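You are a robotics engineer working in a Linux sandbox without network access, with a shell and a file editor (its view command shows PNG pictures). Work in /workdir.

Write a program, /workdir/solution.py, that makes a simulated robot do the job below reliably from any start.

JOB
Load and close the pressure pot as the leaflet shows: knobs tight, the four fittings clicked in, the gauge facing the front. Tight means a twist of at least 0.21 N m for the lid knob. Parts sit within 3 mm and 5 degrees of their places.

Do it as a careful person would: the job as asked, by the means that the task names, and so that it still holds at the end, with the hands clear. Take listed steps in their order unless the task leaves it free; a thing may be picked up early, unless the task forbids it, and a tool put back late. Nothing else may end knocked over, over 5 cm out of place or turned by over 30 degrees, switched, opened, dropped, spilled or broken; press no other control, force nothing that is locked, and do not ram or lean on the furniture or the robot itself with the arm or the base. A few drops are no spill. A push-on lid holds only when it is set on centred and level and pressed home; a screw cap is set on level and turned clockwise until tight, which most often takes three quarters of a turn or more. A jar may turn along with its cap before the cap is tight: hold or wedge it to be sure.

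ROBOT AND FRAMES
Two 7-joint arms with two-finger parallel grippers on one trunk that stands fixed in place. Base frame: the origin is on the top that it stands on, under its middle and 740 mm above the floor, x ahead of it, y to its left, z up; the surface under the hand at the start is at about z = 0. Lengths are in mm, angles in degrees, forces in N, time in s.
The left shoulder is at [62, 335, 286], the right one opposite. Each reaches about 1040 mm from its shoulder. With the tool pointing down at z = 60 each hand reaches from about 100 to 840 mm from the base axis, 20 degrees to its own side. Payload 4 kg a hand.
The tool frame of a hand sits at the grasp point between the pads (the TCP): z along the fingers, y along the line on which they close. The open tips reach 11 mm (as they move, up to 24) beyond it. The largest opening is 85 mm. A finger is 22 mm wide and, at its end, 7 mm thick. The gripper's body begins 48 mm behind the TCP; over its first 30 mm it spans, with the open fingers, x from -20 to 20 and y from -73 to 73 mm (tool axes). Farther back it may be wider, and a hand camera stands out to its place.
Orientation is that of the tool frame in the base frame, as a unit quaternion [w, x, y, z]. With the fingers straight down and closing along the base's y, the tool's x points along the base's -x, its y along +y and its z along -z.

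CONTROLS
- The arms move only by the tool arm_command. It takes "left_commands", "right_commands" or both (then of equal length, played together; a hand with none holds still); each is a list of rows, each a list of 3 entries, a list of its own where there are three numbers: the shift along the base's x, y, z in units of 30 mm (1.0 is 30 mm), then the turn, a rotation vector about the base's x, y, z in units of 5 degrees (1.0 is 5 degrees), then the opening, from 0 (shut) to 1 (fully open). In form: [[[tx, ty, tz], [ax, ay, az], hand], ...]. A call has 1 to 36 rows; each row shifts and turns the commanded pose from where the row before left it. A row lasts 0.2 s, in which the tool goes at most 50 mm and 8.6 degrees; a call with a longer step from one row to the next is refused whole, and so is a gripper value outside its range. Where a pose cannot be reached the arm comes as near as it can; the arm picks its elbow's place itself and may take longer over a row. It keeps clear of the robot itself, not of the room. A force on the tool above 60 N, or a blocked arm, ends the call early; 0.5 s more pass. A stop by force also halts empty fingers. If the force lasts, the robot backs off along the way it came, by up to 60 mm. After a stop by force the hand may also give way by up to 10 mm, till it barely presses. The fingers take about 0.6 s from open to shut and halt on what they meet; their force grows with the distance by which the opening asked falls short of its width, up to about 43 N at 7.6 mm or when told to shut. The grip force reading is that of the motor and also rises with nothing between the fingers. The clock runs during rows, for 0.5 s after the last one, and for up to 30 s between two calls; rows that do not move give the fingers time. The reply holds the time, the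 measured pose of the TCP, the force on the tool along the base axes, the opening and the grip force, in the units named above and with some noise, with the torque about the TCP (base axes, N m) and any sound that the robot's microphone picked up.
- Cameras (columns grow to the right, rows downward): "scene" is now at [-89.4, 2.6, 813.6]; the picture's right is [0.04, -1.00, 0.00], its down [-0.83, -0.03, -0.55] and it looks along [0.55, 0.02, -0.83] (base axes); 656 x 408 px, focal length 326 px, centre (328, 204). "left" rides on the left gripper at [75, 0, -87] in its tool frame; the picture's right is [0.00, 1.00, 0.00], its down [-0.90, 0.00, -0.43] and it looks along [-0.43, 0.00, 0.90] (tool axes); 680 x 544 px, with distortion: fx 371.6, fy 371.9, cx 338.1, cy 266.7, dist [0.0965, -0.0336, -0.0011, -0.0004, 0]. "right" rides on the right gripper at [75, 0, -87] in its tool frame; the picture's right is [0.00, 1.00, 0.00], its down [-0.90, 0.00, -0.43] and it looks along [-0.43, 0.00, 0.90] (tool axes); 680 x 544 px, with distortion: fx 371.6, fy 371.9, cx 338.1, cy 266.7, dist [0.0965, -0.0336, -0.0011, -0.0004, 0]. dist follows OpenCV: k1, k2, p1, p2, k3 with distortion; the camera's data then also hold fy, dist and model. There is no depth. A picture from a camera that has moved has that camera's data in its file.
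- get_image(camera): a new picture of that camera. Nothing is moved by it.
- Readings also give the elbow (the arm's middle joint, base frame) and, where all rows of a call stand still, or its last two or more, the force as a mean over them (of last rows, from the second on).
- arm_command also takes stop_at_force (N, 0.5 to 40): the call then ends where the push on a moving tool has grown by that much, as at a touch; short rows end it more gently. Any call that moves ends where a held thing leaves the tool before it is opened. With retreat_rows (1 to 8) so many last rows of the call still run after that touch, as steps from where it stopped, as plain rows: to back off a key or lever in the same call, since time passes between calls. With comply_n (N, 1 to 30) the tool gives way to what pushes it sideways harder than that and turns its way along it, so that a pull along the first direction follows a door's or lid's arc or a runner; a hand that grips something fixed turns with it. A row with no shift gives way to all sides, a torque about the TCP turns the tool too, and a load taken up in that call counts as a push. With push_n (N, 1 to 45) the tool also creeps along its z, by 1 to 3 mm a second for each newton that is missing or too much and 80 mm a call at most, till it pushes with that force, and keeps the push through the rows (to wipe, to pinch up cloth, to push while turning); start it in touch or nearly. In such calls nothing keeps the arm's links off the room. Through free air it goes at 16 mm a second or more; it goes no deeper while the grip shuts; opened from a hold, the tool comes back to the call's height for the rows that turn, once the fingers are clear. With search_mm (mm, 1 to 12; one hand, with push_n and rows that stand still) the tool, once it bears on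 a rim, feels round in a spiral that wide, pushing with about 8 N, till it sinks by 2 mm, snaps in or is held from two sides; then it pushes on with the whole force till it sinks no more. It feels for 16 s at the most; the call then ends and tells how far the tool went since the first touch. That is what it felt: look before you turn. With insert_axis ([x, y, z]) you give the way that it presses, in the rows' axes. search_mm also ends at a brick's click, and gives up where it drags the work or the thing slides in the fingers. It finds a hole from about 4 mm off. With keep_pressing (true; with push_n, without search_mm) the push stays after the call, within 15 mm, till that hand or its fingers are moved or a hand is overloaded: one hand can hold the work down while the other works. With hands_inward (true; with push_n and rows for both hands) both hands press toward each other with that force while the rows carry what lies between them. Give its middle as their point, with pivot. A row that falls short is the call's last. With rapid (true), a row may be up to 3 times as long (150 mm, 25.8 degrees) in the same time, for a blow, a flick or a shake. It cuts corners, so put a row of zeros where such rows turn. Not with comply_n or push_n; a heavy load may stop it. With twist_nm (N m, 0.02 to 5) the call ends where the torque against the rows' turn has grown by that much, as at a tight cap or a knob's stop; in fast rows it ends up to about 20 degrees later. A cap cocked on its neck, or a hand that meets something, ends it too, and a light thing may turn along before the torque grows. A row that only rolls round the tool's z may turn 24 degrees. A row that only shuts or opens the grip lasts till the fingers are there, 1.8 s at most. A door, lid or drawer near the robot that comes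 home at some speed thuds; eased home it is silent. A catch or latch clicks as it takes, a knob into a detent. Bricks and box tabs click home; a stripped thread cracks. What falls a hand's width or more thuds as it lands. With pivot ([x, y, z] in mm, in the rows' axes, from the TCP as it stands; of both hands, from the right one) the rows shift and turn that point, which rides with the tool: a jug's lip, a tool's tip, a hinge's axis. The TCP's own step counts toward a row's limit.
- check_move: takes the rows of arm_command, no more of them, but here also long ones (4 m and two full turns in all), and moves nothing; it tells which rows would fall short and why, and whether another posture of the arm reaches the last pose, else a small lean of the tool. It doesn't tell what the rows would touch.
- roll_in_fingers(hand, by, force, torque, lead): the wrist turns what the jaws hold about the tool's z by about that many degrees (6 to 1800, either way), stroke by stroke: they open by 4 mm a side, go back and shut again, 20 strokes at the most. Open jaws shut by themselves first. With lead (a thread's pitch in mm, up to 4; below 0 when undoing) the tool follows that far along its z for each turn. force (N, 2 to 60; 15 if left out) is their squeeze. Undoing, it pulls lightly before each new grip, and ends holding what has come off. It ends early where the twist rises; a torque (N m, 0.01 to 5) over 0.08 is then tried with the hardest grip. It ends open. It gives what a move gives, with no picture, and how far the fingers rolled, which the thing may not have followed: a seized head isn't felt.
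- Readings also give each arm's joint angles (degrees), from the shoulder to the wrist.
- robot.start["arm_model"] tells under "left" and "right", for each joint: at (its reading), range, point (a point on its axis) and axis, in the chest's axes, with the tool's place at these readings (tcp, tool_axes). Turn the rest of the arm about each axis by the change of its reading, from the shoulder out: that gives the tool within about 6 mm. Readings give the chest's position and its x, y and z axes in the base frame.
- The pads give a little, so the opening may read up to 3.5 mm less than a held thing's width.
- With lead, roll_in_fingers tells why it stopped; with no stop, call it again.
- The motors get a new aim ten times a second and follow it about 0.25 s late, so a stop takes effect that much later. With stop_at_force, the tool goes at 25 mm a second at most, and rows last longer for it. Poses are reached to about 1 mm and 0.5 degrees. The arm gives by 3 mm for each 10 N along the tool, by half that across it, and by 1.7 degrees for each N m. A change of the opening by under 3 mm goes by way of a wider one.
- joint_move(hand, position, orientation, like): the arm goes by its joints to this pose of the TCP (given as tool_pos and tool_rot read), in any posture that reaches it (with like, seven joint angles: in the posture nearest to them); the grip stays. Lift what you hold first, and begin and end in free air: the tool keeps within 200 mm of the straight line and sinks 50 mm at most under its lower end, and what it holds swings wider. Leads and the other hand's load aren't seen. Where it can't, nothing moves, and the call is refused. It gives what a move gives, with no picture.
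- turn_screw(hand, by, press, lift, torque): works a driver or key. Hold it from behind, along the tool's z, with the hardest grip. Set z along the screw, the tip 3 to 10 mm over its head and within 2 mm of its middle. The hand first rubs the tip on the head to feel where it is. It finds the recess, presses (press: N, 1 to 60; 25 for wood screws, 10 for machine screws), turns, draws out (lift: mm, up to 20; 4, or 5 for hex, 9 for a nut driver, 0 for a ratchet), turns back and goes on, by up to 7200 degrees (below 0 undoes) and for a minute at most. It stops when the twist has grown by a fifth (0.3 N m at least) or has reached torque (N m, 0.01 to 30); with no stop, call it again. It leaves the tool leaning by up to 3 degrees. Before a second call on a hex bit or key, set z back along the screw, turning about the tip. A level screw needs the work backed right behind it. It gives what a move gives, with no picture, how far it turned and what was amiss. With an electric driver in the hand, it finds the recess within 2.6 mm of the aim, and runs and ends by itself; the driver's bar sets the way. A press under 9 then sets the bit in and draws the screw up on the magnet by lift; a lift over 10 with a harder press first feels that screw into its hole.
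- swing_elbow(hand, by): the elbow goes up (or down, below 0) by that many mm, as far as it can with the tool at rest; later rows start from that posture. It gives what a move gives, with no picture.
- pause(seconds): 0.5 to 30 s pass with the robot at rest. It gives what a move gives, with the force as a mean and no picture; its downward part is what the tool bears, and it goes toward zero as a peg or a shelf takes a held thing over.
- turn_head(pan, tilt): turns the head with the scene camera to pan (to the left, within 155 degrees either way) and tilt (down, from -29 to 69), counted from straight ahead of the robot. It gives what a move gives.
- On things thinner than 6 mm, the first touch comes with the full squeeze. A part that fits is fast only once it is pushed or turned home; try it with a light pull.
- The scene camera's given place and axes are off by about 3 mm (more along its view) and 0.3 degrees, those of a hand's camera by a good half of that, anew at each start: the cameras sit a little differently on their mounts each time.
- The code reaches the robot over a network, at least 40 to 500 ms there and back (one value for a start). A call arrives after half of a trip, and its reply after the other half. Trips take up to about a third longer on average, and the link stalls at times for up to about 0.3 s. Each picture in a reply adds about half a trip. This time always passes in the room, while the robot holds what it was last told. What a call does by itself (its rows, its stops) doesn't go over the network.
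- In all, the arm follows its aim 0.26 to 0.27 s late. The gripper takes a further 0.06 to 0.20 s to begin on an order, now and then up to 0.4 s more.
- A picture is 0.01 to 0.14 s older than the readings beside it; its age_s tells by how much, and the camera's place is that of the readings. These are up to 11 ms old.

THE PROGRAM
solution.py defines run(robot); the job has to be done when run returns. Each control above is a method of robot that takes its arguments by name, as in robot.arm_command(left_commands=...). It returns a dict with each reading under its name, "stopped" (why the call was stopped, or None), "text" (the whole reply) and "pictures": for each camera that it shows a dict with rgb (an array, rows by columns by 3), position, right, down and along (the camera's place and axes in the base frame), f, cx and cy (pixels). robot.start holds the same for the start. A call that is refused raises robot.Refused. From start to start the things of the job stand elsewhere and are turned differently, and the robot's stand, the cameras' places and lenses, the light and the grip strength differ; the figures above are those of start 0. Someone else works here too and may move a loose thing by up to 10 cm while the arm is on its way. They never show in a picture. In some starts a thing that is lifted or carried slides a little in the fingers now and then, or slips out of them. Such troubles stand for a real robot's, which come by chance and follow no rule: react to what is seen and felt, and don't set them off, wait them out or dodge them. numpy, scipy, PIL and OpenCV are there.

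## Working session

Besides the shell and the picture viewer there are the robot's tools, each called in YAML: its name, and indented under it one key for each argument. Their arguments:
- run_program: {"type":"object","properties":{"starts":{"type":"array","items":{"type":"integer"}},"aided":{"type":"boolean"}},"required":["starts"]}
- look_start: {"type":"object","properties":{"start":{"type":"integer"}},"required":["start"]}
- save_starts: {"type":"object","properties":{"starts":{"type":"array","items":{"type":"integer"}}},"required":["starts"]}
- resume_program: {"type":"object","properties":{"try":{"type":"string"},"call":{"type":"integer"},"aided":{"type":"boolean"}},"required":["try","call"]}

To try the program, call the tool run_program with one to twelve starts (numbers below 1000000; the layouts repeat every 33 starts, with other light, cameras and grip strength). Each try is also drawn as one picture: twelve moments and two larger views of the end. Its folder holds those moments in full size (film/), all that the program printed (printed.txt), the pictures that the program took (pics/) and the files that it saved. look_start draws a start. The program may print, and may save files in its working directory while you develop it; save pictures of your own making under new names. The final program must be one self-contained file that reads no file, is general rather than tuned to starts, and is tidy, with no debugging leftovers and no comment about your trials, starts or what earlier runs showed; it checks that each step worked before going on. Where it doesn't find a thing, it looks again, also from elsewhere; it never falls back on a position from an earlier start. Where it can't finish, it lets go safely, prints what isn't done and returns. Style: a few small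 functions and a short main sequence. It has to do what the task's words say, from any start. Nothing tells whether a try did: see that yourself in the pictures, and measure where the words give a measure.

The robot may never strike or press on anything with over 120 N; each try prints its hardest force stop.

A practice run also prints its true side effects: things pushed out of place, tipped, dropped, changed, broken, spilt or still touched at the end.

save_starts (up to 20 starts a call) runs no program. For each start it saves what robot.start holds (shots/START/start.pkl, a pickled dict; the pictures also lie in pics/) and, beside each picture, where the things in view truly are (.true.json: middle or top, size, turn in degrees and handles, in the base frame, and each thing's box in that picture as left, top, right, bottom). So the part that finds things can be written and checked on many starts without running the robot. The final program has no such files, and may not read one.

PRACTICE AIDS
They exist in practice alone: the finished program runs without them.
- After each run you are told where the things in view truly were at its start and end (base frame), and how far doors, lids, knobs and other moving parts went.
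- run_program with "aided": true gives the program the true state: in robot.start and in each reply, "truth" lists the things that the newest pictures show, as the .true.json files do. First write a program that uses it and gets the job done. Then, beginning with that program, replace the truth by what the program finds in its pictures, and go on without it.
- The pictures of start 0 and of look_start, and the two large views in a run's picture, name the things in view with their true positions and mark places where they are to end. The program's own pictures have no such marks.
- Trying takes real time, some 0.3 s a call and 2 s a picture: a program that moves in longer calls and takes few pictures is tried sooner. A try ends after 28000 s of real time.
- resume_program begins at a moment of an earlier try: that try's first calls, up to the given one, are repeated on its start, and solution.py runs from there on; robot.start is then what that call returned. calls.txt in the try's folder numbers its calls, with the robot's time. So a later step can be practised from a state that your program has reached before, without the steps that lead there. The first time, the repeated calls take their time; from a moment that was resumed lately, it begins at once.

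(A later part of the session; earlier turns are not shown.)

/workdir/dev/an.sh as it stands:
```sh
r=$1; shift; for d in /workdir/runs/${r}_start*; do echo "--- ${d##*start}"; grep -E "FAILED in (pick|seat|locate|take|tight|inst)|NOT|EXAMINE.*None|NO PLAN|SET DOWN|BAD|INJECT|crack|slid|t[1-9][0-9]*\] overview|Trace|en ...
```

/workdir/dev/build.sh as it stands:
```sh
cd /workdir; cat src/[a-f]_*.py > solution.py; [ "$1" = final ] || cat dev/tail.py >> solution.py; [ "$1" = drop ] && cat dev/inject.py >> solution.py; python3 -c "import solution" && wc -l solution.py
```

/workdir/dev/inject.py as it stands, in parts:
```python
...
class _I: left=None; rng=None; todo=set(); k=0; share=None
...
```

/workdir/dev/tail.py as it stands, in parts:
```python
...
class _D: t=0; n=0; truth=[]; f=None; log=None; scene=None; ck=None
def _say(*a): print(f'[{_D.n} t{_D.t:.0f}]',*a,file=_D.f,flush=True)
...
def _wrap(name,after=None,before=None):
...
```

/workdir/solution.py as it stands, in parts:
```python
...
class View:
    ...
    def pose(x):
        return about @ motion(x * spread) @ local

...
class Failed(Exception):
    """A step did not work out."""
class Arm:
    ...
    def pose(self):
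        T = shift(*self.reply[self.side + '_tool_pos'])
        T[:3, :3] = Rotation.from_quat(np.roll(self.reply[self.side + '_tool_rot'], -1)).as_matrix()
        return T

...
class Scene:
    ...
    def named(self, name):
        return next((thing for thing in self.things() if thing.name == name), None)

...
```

```bash
cd /workdir; cat > dev/short.py <<'E'
_inst0=_inst
def install(sc,n,*a):
    if n not in ('bottle','strainer'): raise Failed('short practice run ends here')
    if _I.rng is None: _I.rng=np.random.default_rng(int(abs(sc.named('pot').pose[0,3])*1e4))
    _I.left=int(_I.rng.integers(1,3)); _I.n0=_D.n
    try: _inst0(sc,n,*a)
    finally: _I.left=_I.share=None
_ov=search_widely
def search_widely(*a):
    _I.k+=1
    if _I.k>2: raise _D.scene.arms[0].robot.Refused('practice budget used up')
    return _ov(*a)
_wrap('detour',lambda r,*a:r and _say('DETOUR',[p[:3,3].round() for p in (a[1],*r,a[2])]))
E
sed -i "s/|SET DOWN|/|SET DOWN|DETOUR|REFUSED|held up|/" dev/an.sh; bash dev/build.sh drop; cat dev/short.py >> solution.py; python3 -c "import solution"
```

```text
1585 solution.py
```

run_program:
  starts: [92,37,54,64,47,62,39,51,55,57,60,65]
  aided: true

```text
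start 92: the program ran to its end; ended at 539 s after 213 calls; force stops 0; side effects: none; picture: runs/029_start92/film.png
truly, at the start (base frame, mm): sealant bottle middle [452.0, 196.0, 57.0], turned -113.0 degrees; neck strainer middle [549.0, 170.0, 48.0], turned -8.0 degrees; lid seal middle [249.0, 261.0, 16.0], turned -119.0 degrees; pot lid middle [274.0, -173.0, 31.0], turned -132.0 degrees; lid knob middle [334.0, 7.0, 12.0], turned -74.0 degrees; lid knob middle [232.0, 51.0, 12.0], turned 79.0 degrees; lid knob middle [243.0, -20.0, 12.0], turned -78.0 degrees; dip tube middle [467.0, 404.0, 90.0], turned -115.0 degrees; pressure gauge middle [299.0, -28.0, 11.0], turned -22.0 degrees; safety valve middle [520.0, 68.0, 24.0], turned 11.0 degrees; air regulator middle [566.0, -210.0, 26.0], turned 93.0 degrees; fittings rack middle [481.0, -174.0, 13.0], turned -108.0 degrees; lid rest middle [326.0, -188.0, 6.0], turned -111.0 degrees; leaflet middle [699.0, -150.0, 133.0], turned -90.0 degrees; seal rest middle [249.0, 261.0, 6.0], turned -119.0 degrees; strainer rack middle [340.0, 405.0, 43.0], turned -90.0 degrees
truly, at the end (base frame, mm): sealant bottle middle [421.0, 70.0, 65.0], turned 106.0 degrees; neck strainer middle [420.0, 70.0, 86.0], turned -17.0 degrees; lid seal middle [249.0, 261.0, 16.0], turned -119.0 degrees; pot lid middle [274.0, -173.0, 31.0], turned -132.0 degrees; lid knob middle [334.0, 7.0, 12.0], turned -74.0 degrees; lid knob middle [232.0, 51.0, 12.0], turned 79.0 degrees; lid knob middle [243.0, -20.0, 12.0], turned -78.0 degrees; dip tube middle [467.0, 404.0, 90.0], turned -115.0 degrees; pressure gauge middle [299.0, -28.0, 11.0], turned -22.0 degrees; safety valve middle [520.0, 68.0, 24.0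], turned 11.0 degrees; air regulator middle [566.0, -210.0, 26.0], turned 93.0 degrees; strainer rack middle [340.0, 405.0, 43.0], turned -90.0 degrees; tube stand middle [467.0, 404.0, 70.0], turned -115.0 degrees
the bottle slipped out of the fingers; trying again
the bottle slipped out of the fingers; trying again
the strainer slipped out of the fingers; trying again
Stopped: short practice run ends here. Not done: seal, lid, knob, knob, knob, tightening the knobs, tube, regulator, valve, gauge

start 37: the program ran to its end; ended at 576 s after 235 calls; force stops 0; side effects: none; picture: runs/029_start37/film.png
truly, at the start (base frame, mm): sealant bottle middle [491.0, 406.0, 57.0], turned 165.0 degrees; neck strainer middle [150.0, 374.0, 48.0], turned 39.0 degrees; lid seal middle [308.0, 330.0, 16.0], turned -105.0 degrees; pot lid middle [243.0, -191.0, 27.0], turned -137.0 degrees; lid knob middle [270.0, 147.0, 12.0], turned -78.0 degrees; lid knob middle [344.0, -9.0, 12.0], turned -128.0 degrees; lid knob middle [275.0, 36.0, 12.0], turned -154.0 degrees; dip tube middle [465.0, 313.0, 90.0], turned -111.0 degrees; pressure gauge middle [432.0, -5.0, 34.0], turned -42.0 degrees; safety valve middle [226.0, 11.0, 24.0], turned 84.0 degrees; air regulator middle [508.0, -196.0, 26.0], turned -131.0 degrees; fittings rack middle [435.0, -120.0, 13.0], turned -90.0 degrees; tube stand middle [465.0, 313.0, 70.0], turned -111.0 degrees; lid rest middle [242.0, -98.0, 6.0], turned -82.0 degrees; strainer rack middle [290.0, 455.0, 43.0], turned -90.0 degrees; leaflet middle [649.0, -100.0, 133.0], turned -90.0 degrees
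truly, at the end (base frame, mm): sealant bottle middle [370.0, 120.0, 65.0], turned 115.0 degrees; neck strainer middle [369.0, 119.0, 86.0], turned -45.0 degrees; lid seal middle [308.0, 330.0, 16.0], turned -105.0 degrees; pot lid middle [243.0, -191.0, 27.0], turned -137.0 degrees; lid knob middle [270.0, 147.0, 12.0], turned -78.0 degrees; lid knob middle [344.0, -9.0, 12.0], turned -128.0 degrees; lid knob middle [275.0, 36.0, 12.0], turned -154.0 degrees; dip tube middle [465.0, 313.0, 90.0], turned -111.0 degrees; pressure gauge middle [432.0, -5.0, 34.0], turned -42.0 degrees; safety valve middle [226.0, 11.0, 24.0], turned 84.0 degrees; air regulator middle [508.0, -196.0, 26.0], turned -131.0 degrees; strainer rack middle [291.0, 455.0, 43.0], turned -90.0 degrees
the bottle slipped out of the fingers; trying again
the strainer slipped out of the fingers; trying again
the strainer slipped out of the fingers; trying again
Stopped: short practice run ends here. Not done: seal, lid, knob, knob, knob, tightening the knobs, tube, regulator, valve, gauge

start 54: the program ran to its end; ended at 386 s after 161 calls; force stops 0; side effects: none; picture: runs/029_start54/film.png
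truly, at the start (base frame, mm): sealant bottle middle [662.0, 169.0, 57.0], turned 10.0 degrees; lid seal middle [424.0, 288.0, 16.0], turned -84.0 degrees; pot lid middle [258.0, -142.0, 26.0], turned 55.0 degrees; lid knob middle [310.0, 292.0, 12.0], turned 24.0 degrees; lid knob middle [262.0, 224.0, 12.0], turned -106.0 degrees; lid knob middle [324.0, 76.0, 12.0], turned -87.0 degrees; dip tube middle [492.0, 428.0, 90.0], turned -111.0 degrees; pressure gauge middle [503.0, 21.0, 34.0], turned -62.0 degrees; safety valve middle [560.0, 145.0, 24.0], turned -178.0 degrees; air regulator middle [453.0, -268.0, 26.0], turned -160.0 degrees; seal rest middle [424.0, 288.0, 6.0], turned -84.0 degrees; strainer rack middle [340.0, 455.0, 43.0], turned -90.0 degrees; lid rest middle [288.0, -42.0, 6.0], turned -69.0 degrees; tube stand middle [492.0, 428.0, 70.0], turned -111.0 degrees; fittings rack middle [550.0, -26.0, 13.0], turned -95.0 degrees
truly, at the end (base frame, mm): sealant bottle middle [420.0, 121.0, 65.0], turned -26.0 degrees; neck strainer middle [419.0, 119.0, 86.0], turned 57.0 degrees; lid seal middle [424.0, 288.0, 16.0], turned -84.0 degrees; pot lid middle [258.0, -142.0, 26.0], turned 55.0 degrees; lid knob middle [310.0, 292.0, 12.0], turned 24.0 degrees; lid knob middle [262.0, 224.0, 12.0], turned -106.0 degrees; lid knob middle [324.0, 76.0, 12.0], turned -87.0 degrees; dip tube middle [492.0, 428.0, 90.0], turned -111.0 degrees; pressure gauge middle [503.0, 21.0, 34.0], turned -62.0 degrees; air regulator middle [453.0, -268.0, 26.0], turned -160.0 degrees; strainer rack middle [340.0, 455.0, 43.0], turned -90.0 degrees; tube stand middle [492.0, 428.0, 70.0], turned -111.0 degrees
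the bottle slipped out of the fingers; trying again
the strainer slipped out of the fingers; trying again
Stopped: short practice run ends here. Not done: seal, lid, knob, knob, knob, tightening the knobs, tube, regulator, valve, gauge

start 64: the program ran to its end; ended at 404 s after 166 calls; force stops 0; side effects: none; picture: runs/029_start64/film.png
truly, at the start (base frame, mm): sealant bottle middle [465.0, 191.0, 57.0], turned -31.0 degrees; neck strainer middle [162.0, 364.0, 48.0], turned 28.0 degrees; lid seal middle [192.0, 221.0, 16.0], turned -92.0 degrees; pot lid middle [258.0, -223.0, 31.0], turned 24.0 degrees; lid knob middle [299.0, 140.0, 12.0], turned 99.0 degrees; lid knob middle [320.0, -68.0, 12.0], turned -80.0 degrees; lid knob middle [234.0, -28.0, 12.0], turned -143.0 degrees; dip tube middle [403.0, 332.0, 90.0], turned -70.0 degrees; pressure gauge middle [529.0, -159.0, 18.0], turned 16.0 degrees; safety valve middle [364.0, -359.0, 24.0], turned -92.0 degrees; air regulator middle [518.0, -197.0, 26.0], turned -160.0 degrees; strainer rack middle [290.0, 355.0, 43.0], turned -90.0 degrees; tube stand middle [403.0, 332.0, 70.0], turned -70.0 degrees; lid rest middle [275.0, -204.0, 6.0], turned -90.0 degrees; seal rest middle [192.0, 221.0, 6.0], turned -92.0 degrees; fittings rack middle [471.0, -224.0, 13.0], turned -90.0 degrees
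truly, at the end (base frame, mm): sealant bottle middle [371.0, 19.0, 65.0], turned -57.0 degrees; neck strainer middle [370.0, 19.0, 86.0], turned 167.0 degrees; lid seal middle [192.0, 221.0, 16.0], turned -92.0 degrees; pot lid middle [258.0, -223.0, 31.0], turned 24.0 degrees; lid knob middle [299.0, 140.0, 12.0], turned 99.0 degrees; lid knob middle [320.0, -68.0, 12.0], turned -80.0 degrees; lid knob middle [234.0, -28.0, 12.0], turned -143.0 degrees; dip tube middle [403.0, 332.0, 90.0], turned -70.0 degrees; pressure gauge middle [529.0, -159.0, 18.0], turned 16.0 degrees; safety valve middle [364.0, -359.0, 24.0], turned -92.0 degrees; air regulator middle [518.0, -197.0, 26.0], turned -160.0 degrees; strainer rack middle [290.0, 355.0, 43.0], turned -90.0 degrees; tube stand middle [403.0, 332.0, 70.0], turned -70.0 degrees
the bottle slipped out of the fingers; trying again
the strainer slipped out of the fingers; trying again
Stopped: short practice run ends here. Not done: seal, lid, knob, knob, knob, tightening the knobs, tube, regulator, valve, gauge

start 47: the program ran to its end; ended at 544 s after 205 calls; force stops 0; side effects: none; picture: runs/029_start47/film.png
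truly, at the start (base frame, mm): sealant bottle middle [622.0, 257.0, 57.0], turned 16.0 degrees; neck strainer middle [163.0, 327.0, 48.0], turned 6.0 degrees; lid seal middle [307.0, 235.0, 16.0], turned -88.0 degrees; pot lid middle [220.0, -217.0, 26.0], turned -87.0 degrees; lid knob middle [332.0, -3.0, 12.0], turned -99.0 degrees; lid knob middle [247.0, 103.0, 12.0], turned -76.0 degrees; lid knob middle [269.0, -23.0, 12.0], turned -77.0 degrees; dip tube middle [450.0, 341.0, 90.0], turned -103.0 degrees; pressure gauge middle [443.0, -68.0, 34.0], turned 112.0 degrees; safety valve middle [302.0, -60.0, 10.0], turned 35.0 degrees; air regulator middle [453.0, -287.0, 26.0], turned -50.0 degrees; fittings rack middle [466.0, -168.0, 13.0], turned -93.0 degrees; leaflet middle [652.0, -88.0, 133.0], turned -82.0 degrees; lid rest middle [314.0, -154.0, 6.0], turned -72.0 degrees; tube stand middle [450.0, 341.0, 70.0], turned -103.0 degrees; seal rest middle [307.0, 235.0, 6.0], turned -88.0 degrees
truly, at the end (base frame, mm): sealant bottle middle [420.0, 70.0, 65.0], turned -91.0 degrees; neck strainer middle [421.0, 70.0, 86.0], turned -15.0 degrees; lid seal middle [307.0, 235.0, 16.0], turned -88.0 degrees; pot lid middle [220.0, -217.0, 26.0], turned -87.0 degrees; lid knob middle [332.0, -3.0, 12.0], turned -99.0 degrees; lid knob middle [247.0, 103.0, 12.0], turned -76.0 degrees; lid knob middle [269.0, -23.0, 12.0], turned -77.0 degrees; dip tube middle [450.0, 341.0, 90.0], turned -103.0 degrees; pressure gauge middle [443.0, -68.0, 34.0], turned 112.0 degrees; safety valve middle [302.0, -60.0, 10.0], turned 35.0 degrees; air regulator middle [453.0, -287.0, 26.0], turned -50.0 degrees; strainer rack middle [340.0, 405.0, 43.0], turned -90.0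 degrees
the bottle slipped out of the fingers; trying again
the strainer slipped out of the fingers; trying again
Stopped: short practice run ends here. Not done: seal, lid, knob, knob, knob, tightening the knobs, tube, regulator, valve, gauge

start 62: the program ran to its end; ended at 461 s after 168 calls; force stops 0; side effects: none; picture: runs/029_start62/film.png
truly, at the start (base frame, mm): sealant bottle middle [271.0, 96.0, 57.0], turned 54.0 degrees; neck strainer middle [166.0, 172.0, 48.0], turned -140.0 degrees; lid seal middle [186.0, -14.0, 16.0], turned -36.0 degrees; pot lid middle [391.0, -445.0, 27.0], turned -15.0 degrees; lid knob middle [201.0, -189.0, 12.0], turned -10.0 degrees; lid knob middle [267.0, -92.0, 12.0], turned -10.0 degrees; lid knob middle [424.0, -220.0, 12.0], turned 122.0 degrees; dip tube middle [237.0, 228.0, 90.0], turned -37.0 degrees; pressure gauge middle [494.0, -170.0, 34.0], turned -6.0 degrees; safety valve middle [666.0, -198.0, 24.0], turned 145.0 degrees; air regulator middle [723.0, -282.0, 26.0], turned -65.0 degrees; lid rest middle [436.0, -364.0, 6.0], turned -79.0 degrees; fittings rack middle [605.0, -201.0, 13.0], turned -45.0 degrees; leaflet middle [702.0, -7.0, 133.0], turned -43.0 degrees
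truly, at the end (base frame, mm): sealant bottle middle [389.0, -76.0, 65.0], turned 113.0 degrees; neck strainer middle [389.0, -77.0, 86.0], turned 82.0 degrees; lid seal middle [186.0, -15.0, 16.0], turned -36.0 degrees; pot lid middle [391.0, -445.0, 27.0], turned -15.0 degrees; lid knob middle [201.0, -189.0, 12.0], turned -10.0 degrees; lid knob middle [267.0, -92.0, 12.0], turned -10.0 degrees; lid knob middle [424.0, -220.0, 12.0], turned 122.0 degrees; dip tube middle [237.0, 228.0, 90.0], turned -37.0 degrees; pressure gauge middle [494.0, -170.0, 34.0], turned -6.0 degrees; safety valve middle [666.0, -198.0, 24.0], turned 145.0 degrees; air regulator middle [723.0, -282.0, 26.0], turned -65.0 degrees
the bottle slipped out of the fingers; trying again
the strainer slipped out of the fingers; trying again
Stopped: short practice run ends here. Not done: seal, lid, knob, knob, knob, tightening the knobs, tube, regulator, valve, gauge

start 39: the program ran to its end; ended at 485 s after 174 calls; force stops 0; side effects: none; picture: runs/029_start39/film.png
truly, at the start (base frame, mm): sealant bottle middle [155.0, 165.0, 57.0], turned 166.0 degrees; neck strainer middle [309.0, 225.0, 48.0], turned -117.0 degrees; lid seal middle [418.0, 169.0, 16.0], turned -82.0 degrees; pot lid middle [248.0, -354.0, 25.0], turned -108.0 degrees; lid knob middle [290.0, 45.0, 12.0], turned -102.0 degrees; lid knob middle [241.0, -16.0, 12.0], turned -170.0 degrees; lid knob middle [323.0, -100.0, 12.0], turned -57.0 degrees; dip tube middle [475.0, 304.0, 90.0], turned -110.0 degrees; pressure gauge middle [432.0, -203.0, 34.0], turned -121.0 degrees; safety valve middle [550.0, 31.0, 24.0], turned -61.0 degrees; air regulator middle [438.0, -140.0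, 26.0], turned -66.0 degrees; fittings rack middle [485.0, -270.0, 13.0], turned -90.0 degrees; leaflet middle [670.0, -312.0, 133.0], turned -93.0 degrees; lid rest middle [277.0, -244.0, 6.0], turned -105.0 degrees; strainer rack middle [340.0, 305.0, 43.0], turned -90.0 degrees; seal rest middle [418.0, 169.0, 6.0], turned -82.0 degrees
truly, at the end (base frame, mm): sealant bottle middle [421.0, -31.0, 65.0], turned -134.0 degrees; neck strainer middle [420.0, -30.0, 86.0], turned -161.0 degrees; lid seal middle [418.0, 169.0, 16.0], turned -82.0 degrees; pot lid middle [248.0, -354.0, 25.0], turned -108.0 degrees; lid knob middle [290.0, 45.0, 12.0], turned -102.0 degrees; lid knob middle [241.0, -16.0, 12.0], turned -170.0 degrees; lid knob middle [323.0, -100.0, 12.0], turned -57.0 degrees; dip tube middle [475.0, 304.0, 90.0], turned -110.0 degrees; pressure gauge middle [432.0, -203.0, 34.0], turned -121.0 degrees; safety valve middle [550.0, 31.0, 24.0], turned -61.0 degrees; air regulator middle [438.0, -140.0, 26.0], turned -66.0 degrees; strainer rack middle [340.0, 305.0, 43.0], turned -90.0 degrees
the bottle slipped out of the fingers; trying again
the strainer slipped out of the fingers; trying again
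the strainer slipped out of the fingers; trying again
Stopped: short practice run ends here. Not done: seal, lid, knob, knob, knob, tightening the knobs, tube, regulator, valve, gauge

start 51: the program ran to its end; ended at 622 s after 225 calls; force stops 0; side effects: none; picture: runs/029_start51/film.png
truly, at the start (base frame, mm): sealant bottle middle [376.0, 274.0, 57.0], turned 173.0 degrees; neck strainer middle [468.0, 108.0, 48.0], turned -104.0 degrees; lid seal middle [318.0, 27.0, 16.0], turned 10.0 degrees; pot lid middle [732.0, -248.0, 24.0], turned 74.0 degrees; lid knob middle [448.0, -132.0, 12.0], turned 143.0 degrees; lid knob middle [546.0, -93.0, 12.0], turned 0.0 degrees; lid knob middle [628.0, -56.0, 12.0], turned 16.0 degrees; dip tube middle [188.0, 36.0, 90.0], turned -17.0 degrees; pressure gauge middle [626.0, -165.0, 16.0], turned 81.0 degrees; safety valve middle [924.0, 105.0, 24.0], turned -40.0 degrees; air regulator middle [889.0, 28.0, 26.0], turned -178.0 degrees; leaflet middle [650.0, 269.0, 133.0], turned 3.0 degrees; seal rest middle [318.0, 27.0, 6.0], turned 10.0 degrees; strainer rack middle [195.0, -60.0, 43.0], turned 0.0 degrees; tube stand middle [188.0, 36.0, 70.0], turned -17.0 degrees
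truly, at the end (base frame, mm): sealant bottle middle [529.0, 19.0, 65.0], turned 111.0 degrees; neck strainer middle [530.0, 19.0, 86.0], turned 52.0 degrees; lid seal middle [318.0, 27.0, 16.0], turned 10.0 degrees; pot lid middle [732.0, -248.0, 24.0], turned 74.0 degrees; lid knob middle [448.0, -132.0, 12.0], turned 143.0 degrees; lid knob middle [546.0, -93.0, 12.0], turned 0.0 degrees; lid knob middle [628.0, -56.0, 12.0], turned 16.0 degrees; dip tube middle [188.0, 36.0, 90.0], turned -17.0 degrees; pressure gauge middle [626.0, -165.0, 16.0], turned 81.0 degrees; safety valve middle [924.0, 105.0, 24.0], turned -40.0 degrees; air regulator middle [889.0, 28.0, 26.0], turned -178.0 degrees
the bottle slipped out of the fingers; trying again
the bottle slipped out of the fingers; trying again
the strainer slipped out of the fingers; trying again
the strainer slipped out of the fingers; trying again
Stopped: short practice run ends here. Not done: seal, lid, knob, knob, knob, tightening the knobs, tube, regulator, valve, gauge

start 55: the program ran to its end; ended at 514 s after 198 calls; force stops 0; side effects: none; picture: runs/029_start55/film.png
truly, at the start (base frame, mm): sealant bottle middle [470.0, 311.0, 57.0], turned 122.0 degrees; neck strainer middle [231.0, 202.0, 48.0], turned 78.0 degrees; lid seal middle [354.0, 180.0, 16.0], turned -87.0 degrees; pot lid middle [113.0, -173.0, 26.0], turned 172.0 degrees; lid knob middle [273.0, 71.0, 12.0], turned -4.0 degrees; lid knob middle [279.0, -12.0, 12.0], turned -66.0 degrees; lid knob middle [255.0, -85.0, 12.0], turned -99.0 degrees; dip tube middle [582.0, 255.0, 90.0], turned -77.0 degrees; pressure gauge middle [443.0, -135.0, 34.0], turned -77.0 degrees; safety valve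 middle [538.0, -51.0, 24.0], turned -123.0 degrees; air regulator middle [435.0, -387.0, 26.0], turned 55.0 degrees; strainer rack middle [340.0, 305.0, 43.0], turned -90.0 degrees; seal rest middle [354.0, 180.0, 6.0], turned -87.0 degrees; lid rest middle [210.0, -211.0, 6.0], turned -112.0 degrees; fittings rack middle [485.0, -270.0, 13.0], turned -90.0 degrees
truly, at the end (base frame, mm): sealant bottle middle [421.0, -29.0, 65.0], turned -60.0 degrees; neck strainer middle [422.0, -29.0, 86.0], turned 54.0 degrees; lid seal middle [352.0, 180.0, 16.0], turned -86.0 degrees; pot lid middle [113.0, -173.0, 26.0], turned 172.0 degrees; lid knob middle [273.0, 71.0, 12.0], turned -4.0 degrees; lid knob middle [279.0, -12.0, 12.0], turned -66.0 degrees; lid knob middle [255.0, -85.0, 12.0], turned -99.0 degrees; dip tube middle [582.0, 255.0, 90.0], turned -77.0 degrees; pressure gauge middle [443.0, -135.0, 34.0], turned -77.0 degrees; air regulator middle [435.0, -387.0, 26.0], turned 55.0 degrees; strainer rack middle [340.0, 305.0, 43.0], turned -90.0 degrees
the bottle slipped out of the fingers; trying again
the strainer slipped out of the fingers; trying again
Stopped: short practice run ends here. Not done: seal, lid, knob, knob, knob, tightening the knobs, tube, regulator, valve, gauge

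start 57: the program ran to its end; ended at 675 s after 298 calls; force stops 0; side effects: none; picture: runs/029_start57/film.png
truly, at the start (base frame, mm): sealant bottle middle [428.0, 120.0, 57.0], turned 140.0 degrees; neck strainer middle [214.0, 446.0, 50.0], turned -173.0 degrees; lid seal middle [218.0, 313.0, 16.0], turned -80.0 degrees; pot lid middle [191.0, -156.0, 26.0], turned -13.0 degrees; lid knob middle [181.0, 184.0, 12.0], turned -98.0 degrees; lid knob middle [230.0, 73.0, 12.0], turned -90.0 degrees; lid knob middle [140.0, 25.0, 12.0], turned -77.0 degrees; dip tube middle [465.0, 318.0, 90.0], turned -111.0 degrees; pressure gauge middle [330.0, -25.0, 34.0], turned -121.0 degrees; safety valve middle [446.0, -237.0, 24.0], turned -33.0 degrees; air regulator middle [470.0, -181.0, 26.0], turned -3.0 degrees; tube stand middle [465.0, 318.0, 70.0], turned -111.0 degrees; fittings rack middle [385.0, -120.0, 13.0], turned -90.0 degrees; leaflet middle [599.0, -100.0, 133.0], turned -90.0 degrees; strainer rack middle [257.0, 451.0, 43.0], turned -107.0 degrees; seal rest middle [218.0, 313.0, 6.0], turned -80.0 degrees
truly, at the end (base frame, mm): sealant bottle middle [320.0, 121.0, 65.0], turned -88.0 degrees; neck strainer middle [319.0, 121.0, 86.0], turned 60.0 degrees; lid seal middle [218.0, 314.0, 16.0], turned -80.0 degrees; pot lid middle [191.0, -156.0, 26.0], turned -13.0 degrees; lid knob middle [181.0, 184.0, 12.0], turned -98.0 degrees; lid knob middle [230.0, 73.0, 12.0], turned -90.0 degrees; lid knob middle [140.0, 25.0, 12.0], turned -77.0 degrees; dip tube middle [465.0, 318.0, 90.0], turned -111.0 degrees; pressure gauge middle [330.0, -25.0, 34.0], turned -121.0 degrees; safety valve middle [446.0,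 -237.0, 24.0], turned -33.0 degrees; air regulator middle [470.0, -181.0, 26.0], turned -3.0 degrees; strainer rack middle [258.0, 451.0, 43.0], turned -105.0 degrees
the bottle slipped out of the fingers; trying again
the bottle slipped out of the fingers; trying again
the strainer slipped out of the fingers; trying again
the strainer slipped out of the fingers; trying again
Stopped: short practice run ends here. Not done: seal, lid, knob, knob, knob, tightening the knobs, tube, regulator, valve, gauge

start 60: the program ran to its end; ended at 385 s after 154 calls; force stops 0; side effects: none; picture: runs/029_start60/film.png
truly, at the start (base frame, mm): sealant bottle middle [547.0, -43.0, 57.0], turned 103.0 degrees; neck strainer middle [289.0, 472.0, 48.0], turned 40.0 degrees; lid seal middle [421.0, 232.0, 16.0], turned -83.0 degrees; pot lid middle [196.0, -145.0, 25.0], turned -111.0 degrees; lid knob middle [236.0, 142.0, 12.0], turned 136.0 degrees; lid knob middle [266.0, 57.0, 12.0], turned -105.0 degrees; lid knob middle [350.0, -40.0, 12.0], turned -51.0 degrees; dip tube middle [559.0, 336.0, 90.0], turned -129.0 degrees; pressure gauge middle [474.0, -74.0, 34.0], turned 160.0 degrees; safety valve middle [443.0, -310.0, 24.0], turned 167.0 degrees; air regulator middle [574.0, 67.0, 26.0], turned 81.0 degrees; lid rest middle [316.0, -139.0, 6.0], turned -93.0 degrees; fittings rack middle [448.0, -174.0, 13.0], turned -103.0 degrees; seal rest middle [421.0, 232.0, 6.0], turned -83.0 degrees; strainer rack middle [340.0, 405.0, 43.0], turned -90.0 degrees
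truly, at the end (base frame, mm): sealant bottle middle [421.0, 70.0, 65.0], turned -2.0 degrees; neck strainer middle [419.0, 71.0, 86.0], turned -108.0 degrees; lid seal middle [421.0, 232.0, 16.0], turned -83.0 degrees; pot lid middle [196.0, -145.0, 25.0], turned -111.0 degrees; lid knob middle [236.0, 142.0, 12.0], turned 136.0 degrees; lid knob middle [266.0, 57.0, 12.0], turned -105.0 degrees; lid knob middle [350.0, -40.0, 12.0], turned -51.0 degrees; dip tube middle [559.0, 336.0, 90.0], turned -129.0 degrees; pressure gauge middle [474.0, -74.0, 34.0], turned 160.0 degrees; safety valve middle [443.0, -310.0, 24.0], turned 167.0 degrees; air regulator middle [574.0, 67.0, 26.0], turned 81.0 degrees; strainer rack middle [340.0, 405.0, 43.0], turned -90.0 degrees
the bottle slipped out of the fingers; trying again
the strainer slipped out of the fingers; trying again
Stopped: short practice run ends here. Not done: seal, lid, knob, knob, knob, tightening the knobs, tube, regulator, valve, gauge

start 65: the program ran to its end; ended at 549 s after 196 calls; force stops 0; side effects: none; picture: runs/029_start65/film.png
truly, at the start (base frame, mm): sealant bottle middle [563.0, 112.0, 57.0], turned -159.0 degrees; neck strainer middle [504.0, 447.0, 48.0], turned 149.0 degrees; lid seal middle [384.0, 283.0, 16.0], turned -76.0 degrees; pot lid middle [216.0, -168.0, 25.0], turned -174.0 degrees; lid knob middle [345.0, 150.0, 12.0], turned -57.0 degrees; lid knob middle [267.0, 120.0, 12.0], turned -57.0 degrees; lid knob middle [193.0, 101.0, 12.0], turned -139.0 degrees; dip tube middle [585.0, 238.0, 90.0], turned -129.0 degrees; pressure gauge middle [389.0, -128.0, 34.0], turned -146.0 degrees; safety valve middle [499.0, -174.0, 24.0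], turned -145.0 degrees; air regulator middle [329.0, -32.0, 26.0], turned -88.0 degrees; seal rest middle [384.0, 283.0, 6.0], turned -76.0 degrees; strainer rack middle [340.0, 405.0, 43.0], turned -90.0 degrees; lid rest middle [321.0, -175.0, 6.0], turned -100.0 degrees; tube stand middle [585.0, 238.0, 70.0], turned -129.0 degrees; fittings rack middle [536.0, -164.0, 13.0], turned -76.0 degrees
truly, at the end (base frame, mm): sealant bottle middle [420.0, 70.0, 65.0], turned -69.0 degrees; neck strainer middle [420.0, 69.0, 86.0], turned 107.0 degrees; lid seal middle [384.0, 283.0, 16.0], turned -76.0 degrees; pot lid middle [216.0, -168.0, 25.0], turned -174.0 degrees; lid knob middle [345.0, 150.0, 12.0], turned -57.0 degrees; lid knob middle [267.0, 120.0, 12.0], turned -57.0 degrees; lid knob middle [193.0, 101.0, 12.0], turned -139.0 degrees; dip tube middle [585.0, 238.0, 90.0], turned -129.0 degrees; pressure gauge middle [389.0, -128.0, 34.0], turned -146.0 degrees; safety valve middle [499.0, -174.0, 24.0], turned -145.0 degrees; air regulator middle [329.0, -32.0, 26.0], turned -88.0 degrees; strainer rack middle [340.0, 405.0, 43.0], turned -90.0 degrees
the bottle slipped out of the fingers; trying again
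the strainer slipped out of the fingers; trying again
Stopped: short practice run ends here. Not done: seal, lid, knob, knob, knob, tightening the knobs, tube, regulator, valve, gauge
```

```bash
cd /workdir; bash dev/build.sh final; N=20 bash dev/an.sh 029 | grep -v "INJECT\|slipped\|practice\|end;"
```

```text
1476 solution.py
--- 37
[189 t470] SET DOWN
--- 39
--- 47
[102 t300] SET DOWN
[147 t426] DETOUR [array([162., 214., 317.]), array([250., 190., 317.]), array([242., 308., 317.]), array([169., 324., 317.])]
[172 t472] DETOUR [array([162., 216., 317.]), array([251., 191., 317.]), array([215., 311., 317.]), array([171., 320., 317.])]
--- 51
--- 54
--- 55
[99 t279] REFUSED joint_move it found no way there; nothing moved [ 58.  48.  -0.  44.  50.  87. -90.]
[104 t290] SET DOWN
--- 57
[128 t324] SET DOWN
--- 60
--- 62
--- 64
--- 65
[100 t297] SET DOWN
--- 92
[112 t291] DETOUR [array([382., 217., 359.]), array([543.,  82., 359.]), array([649.,  71., 381.]), array([460., 260., 381.])]
[114 t298] REFUSED joint_move it found no way there; nothing moved [ 50.  29.  -0.  93. -82. -39.  63.]
[120 t310] SET DOWN
```

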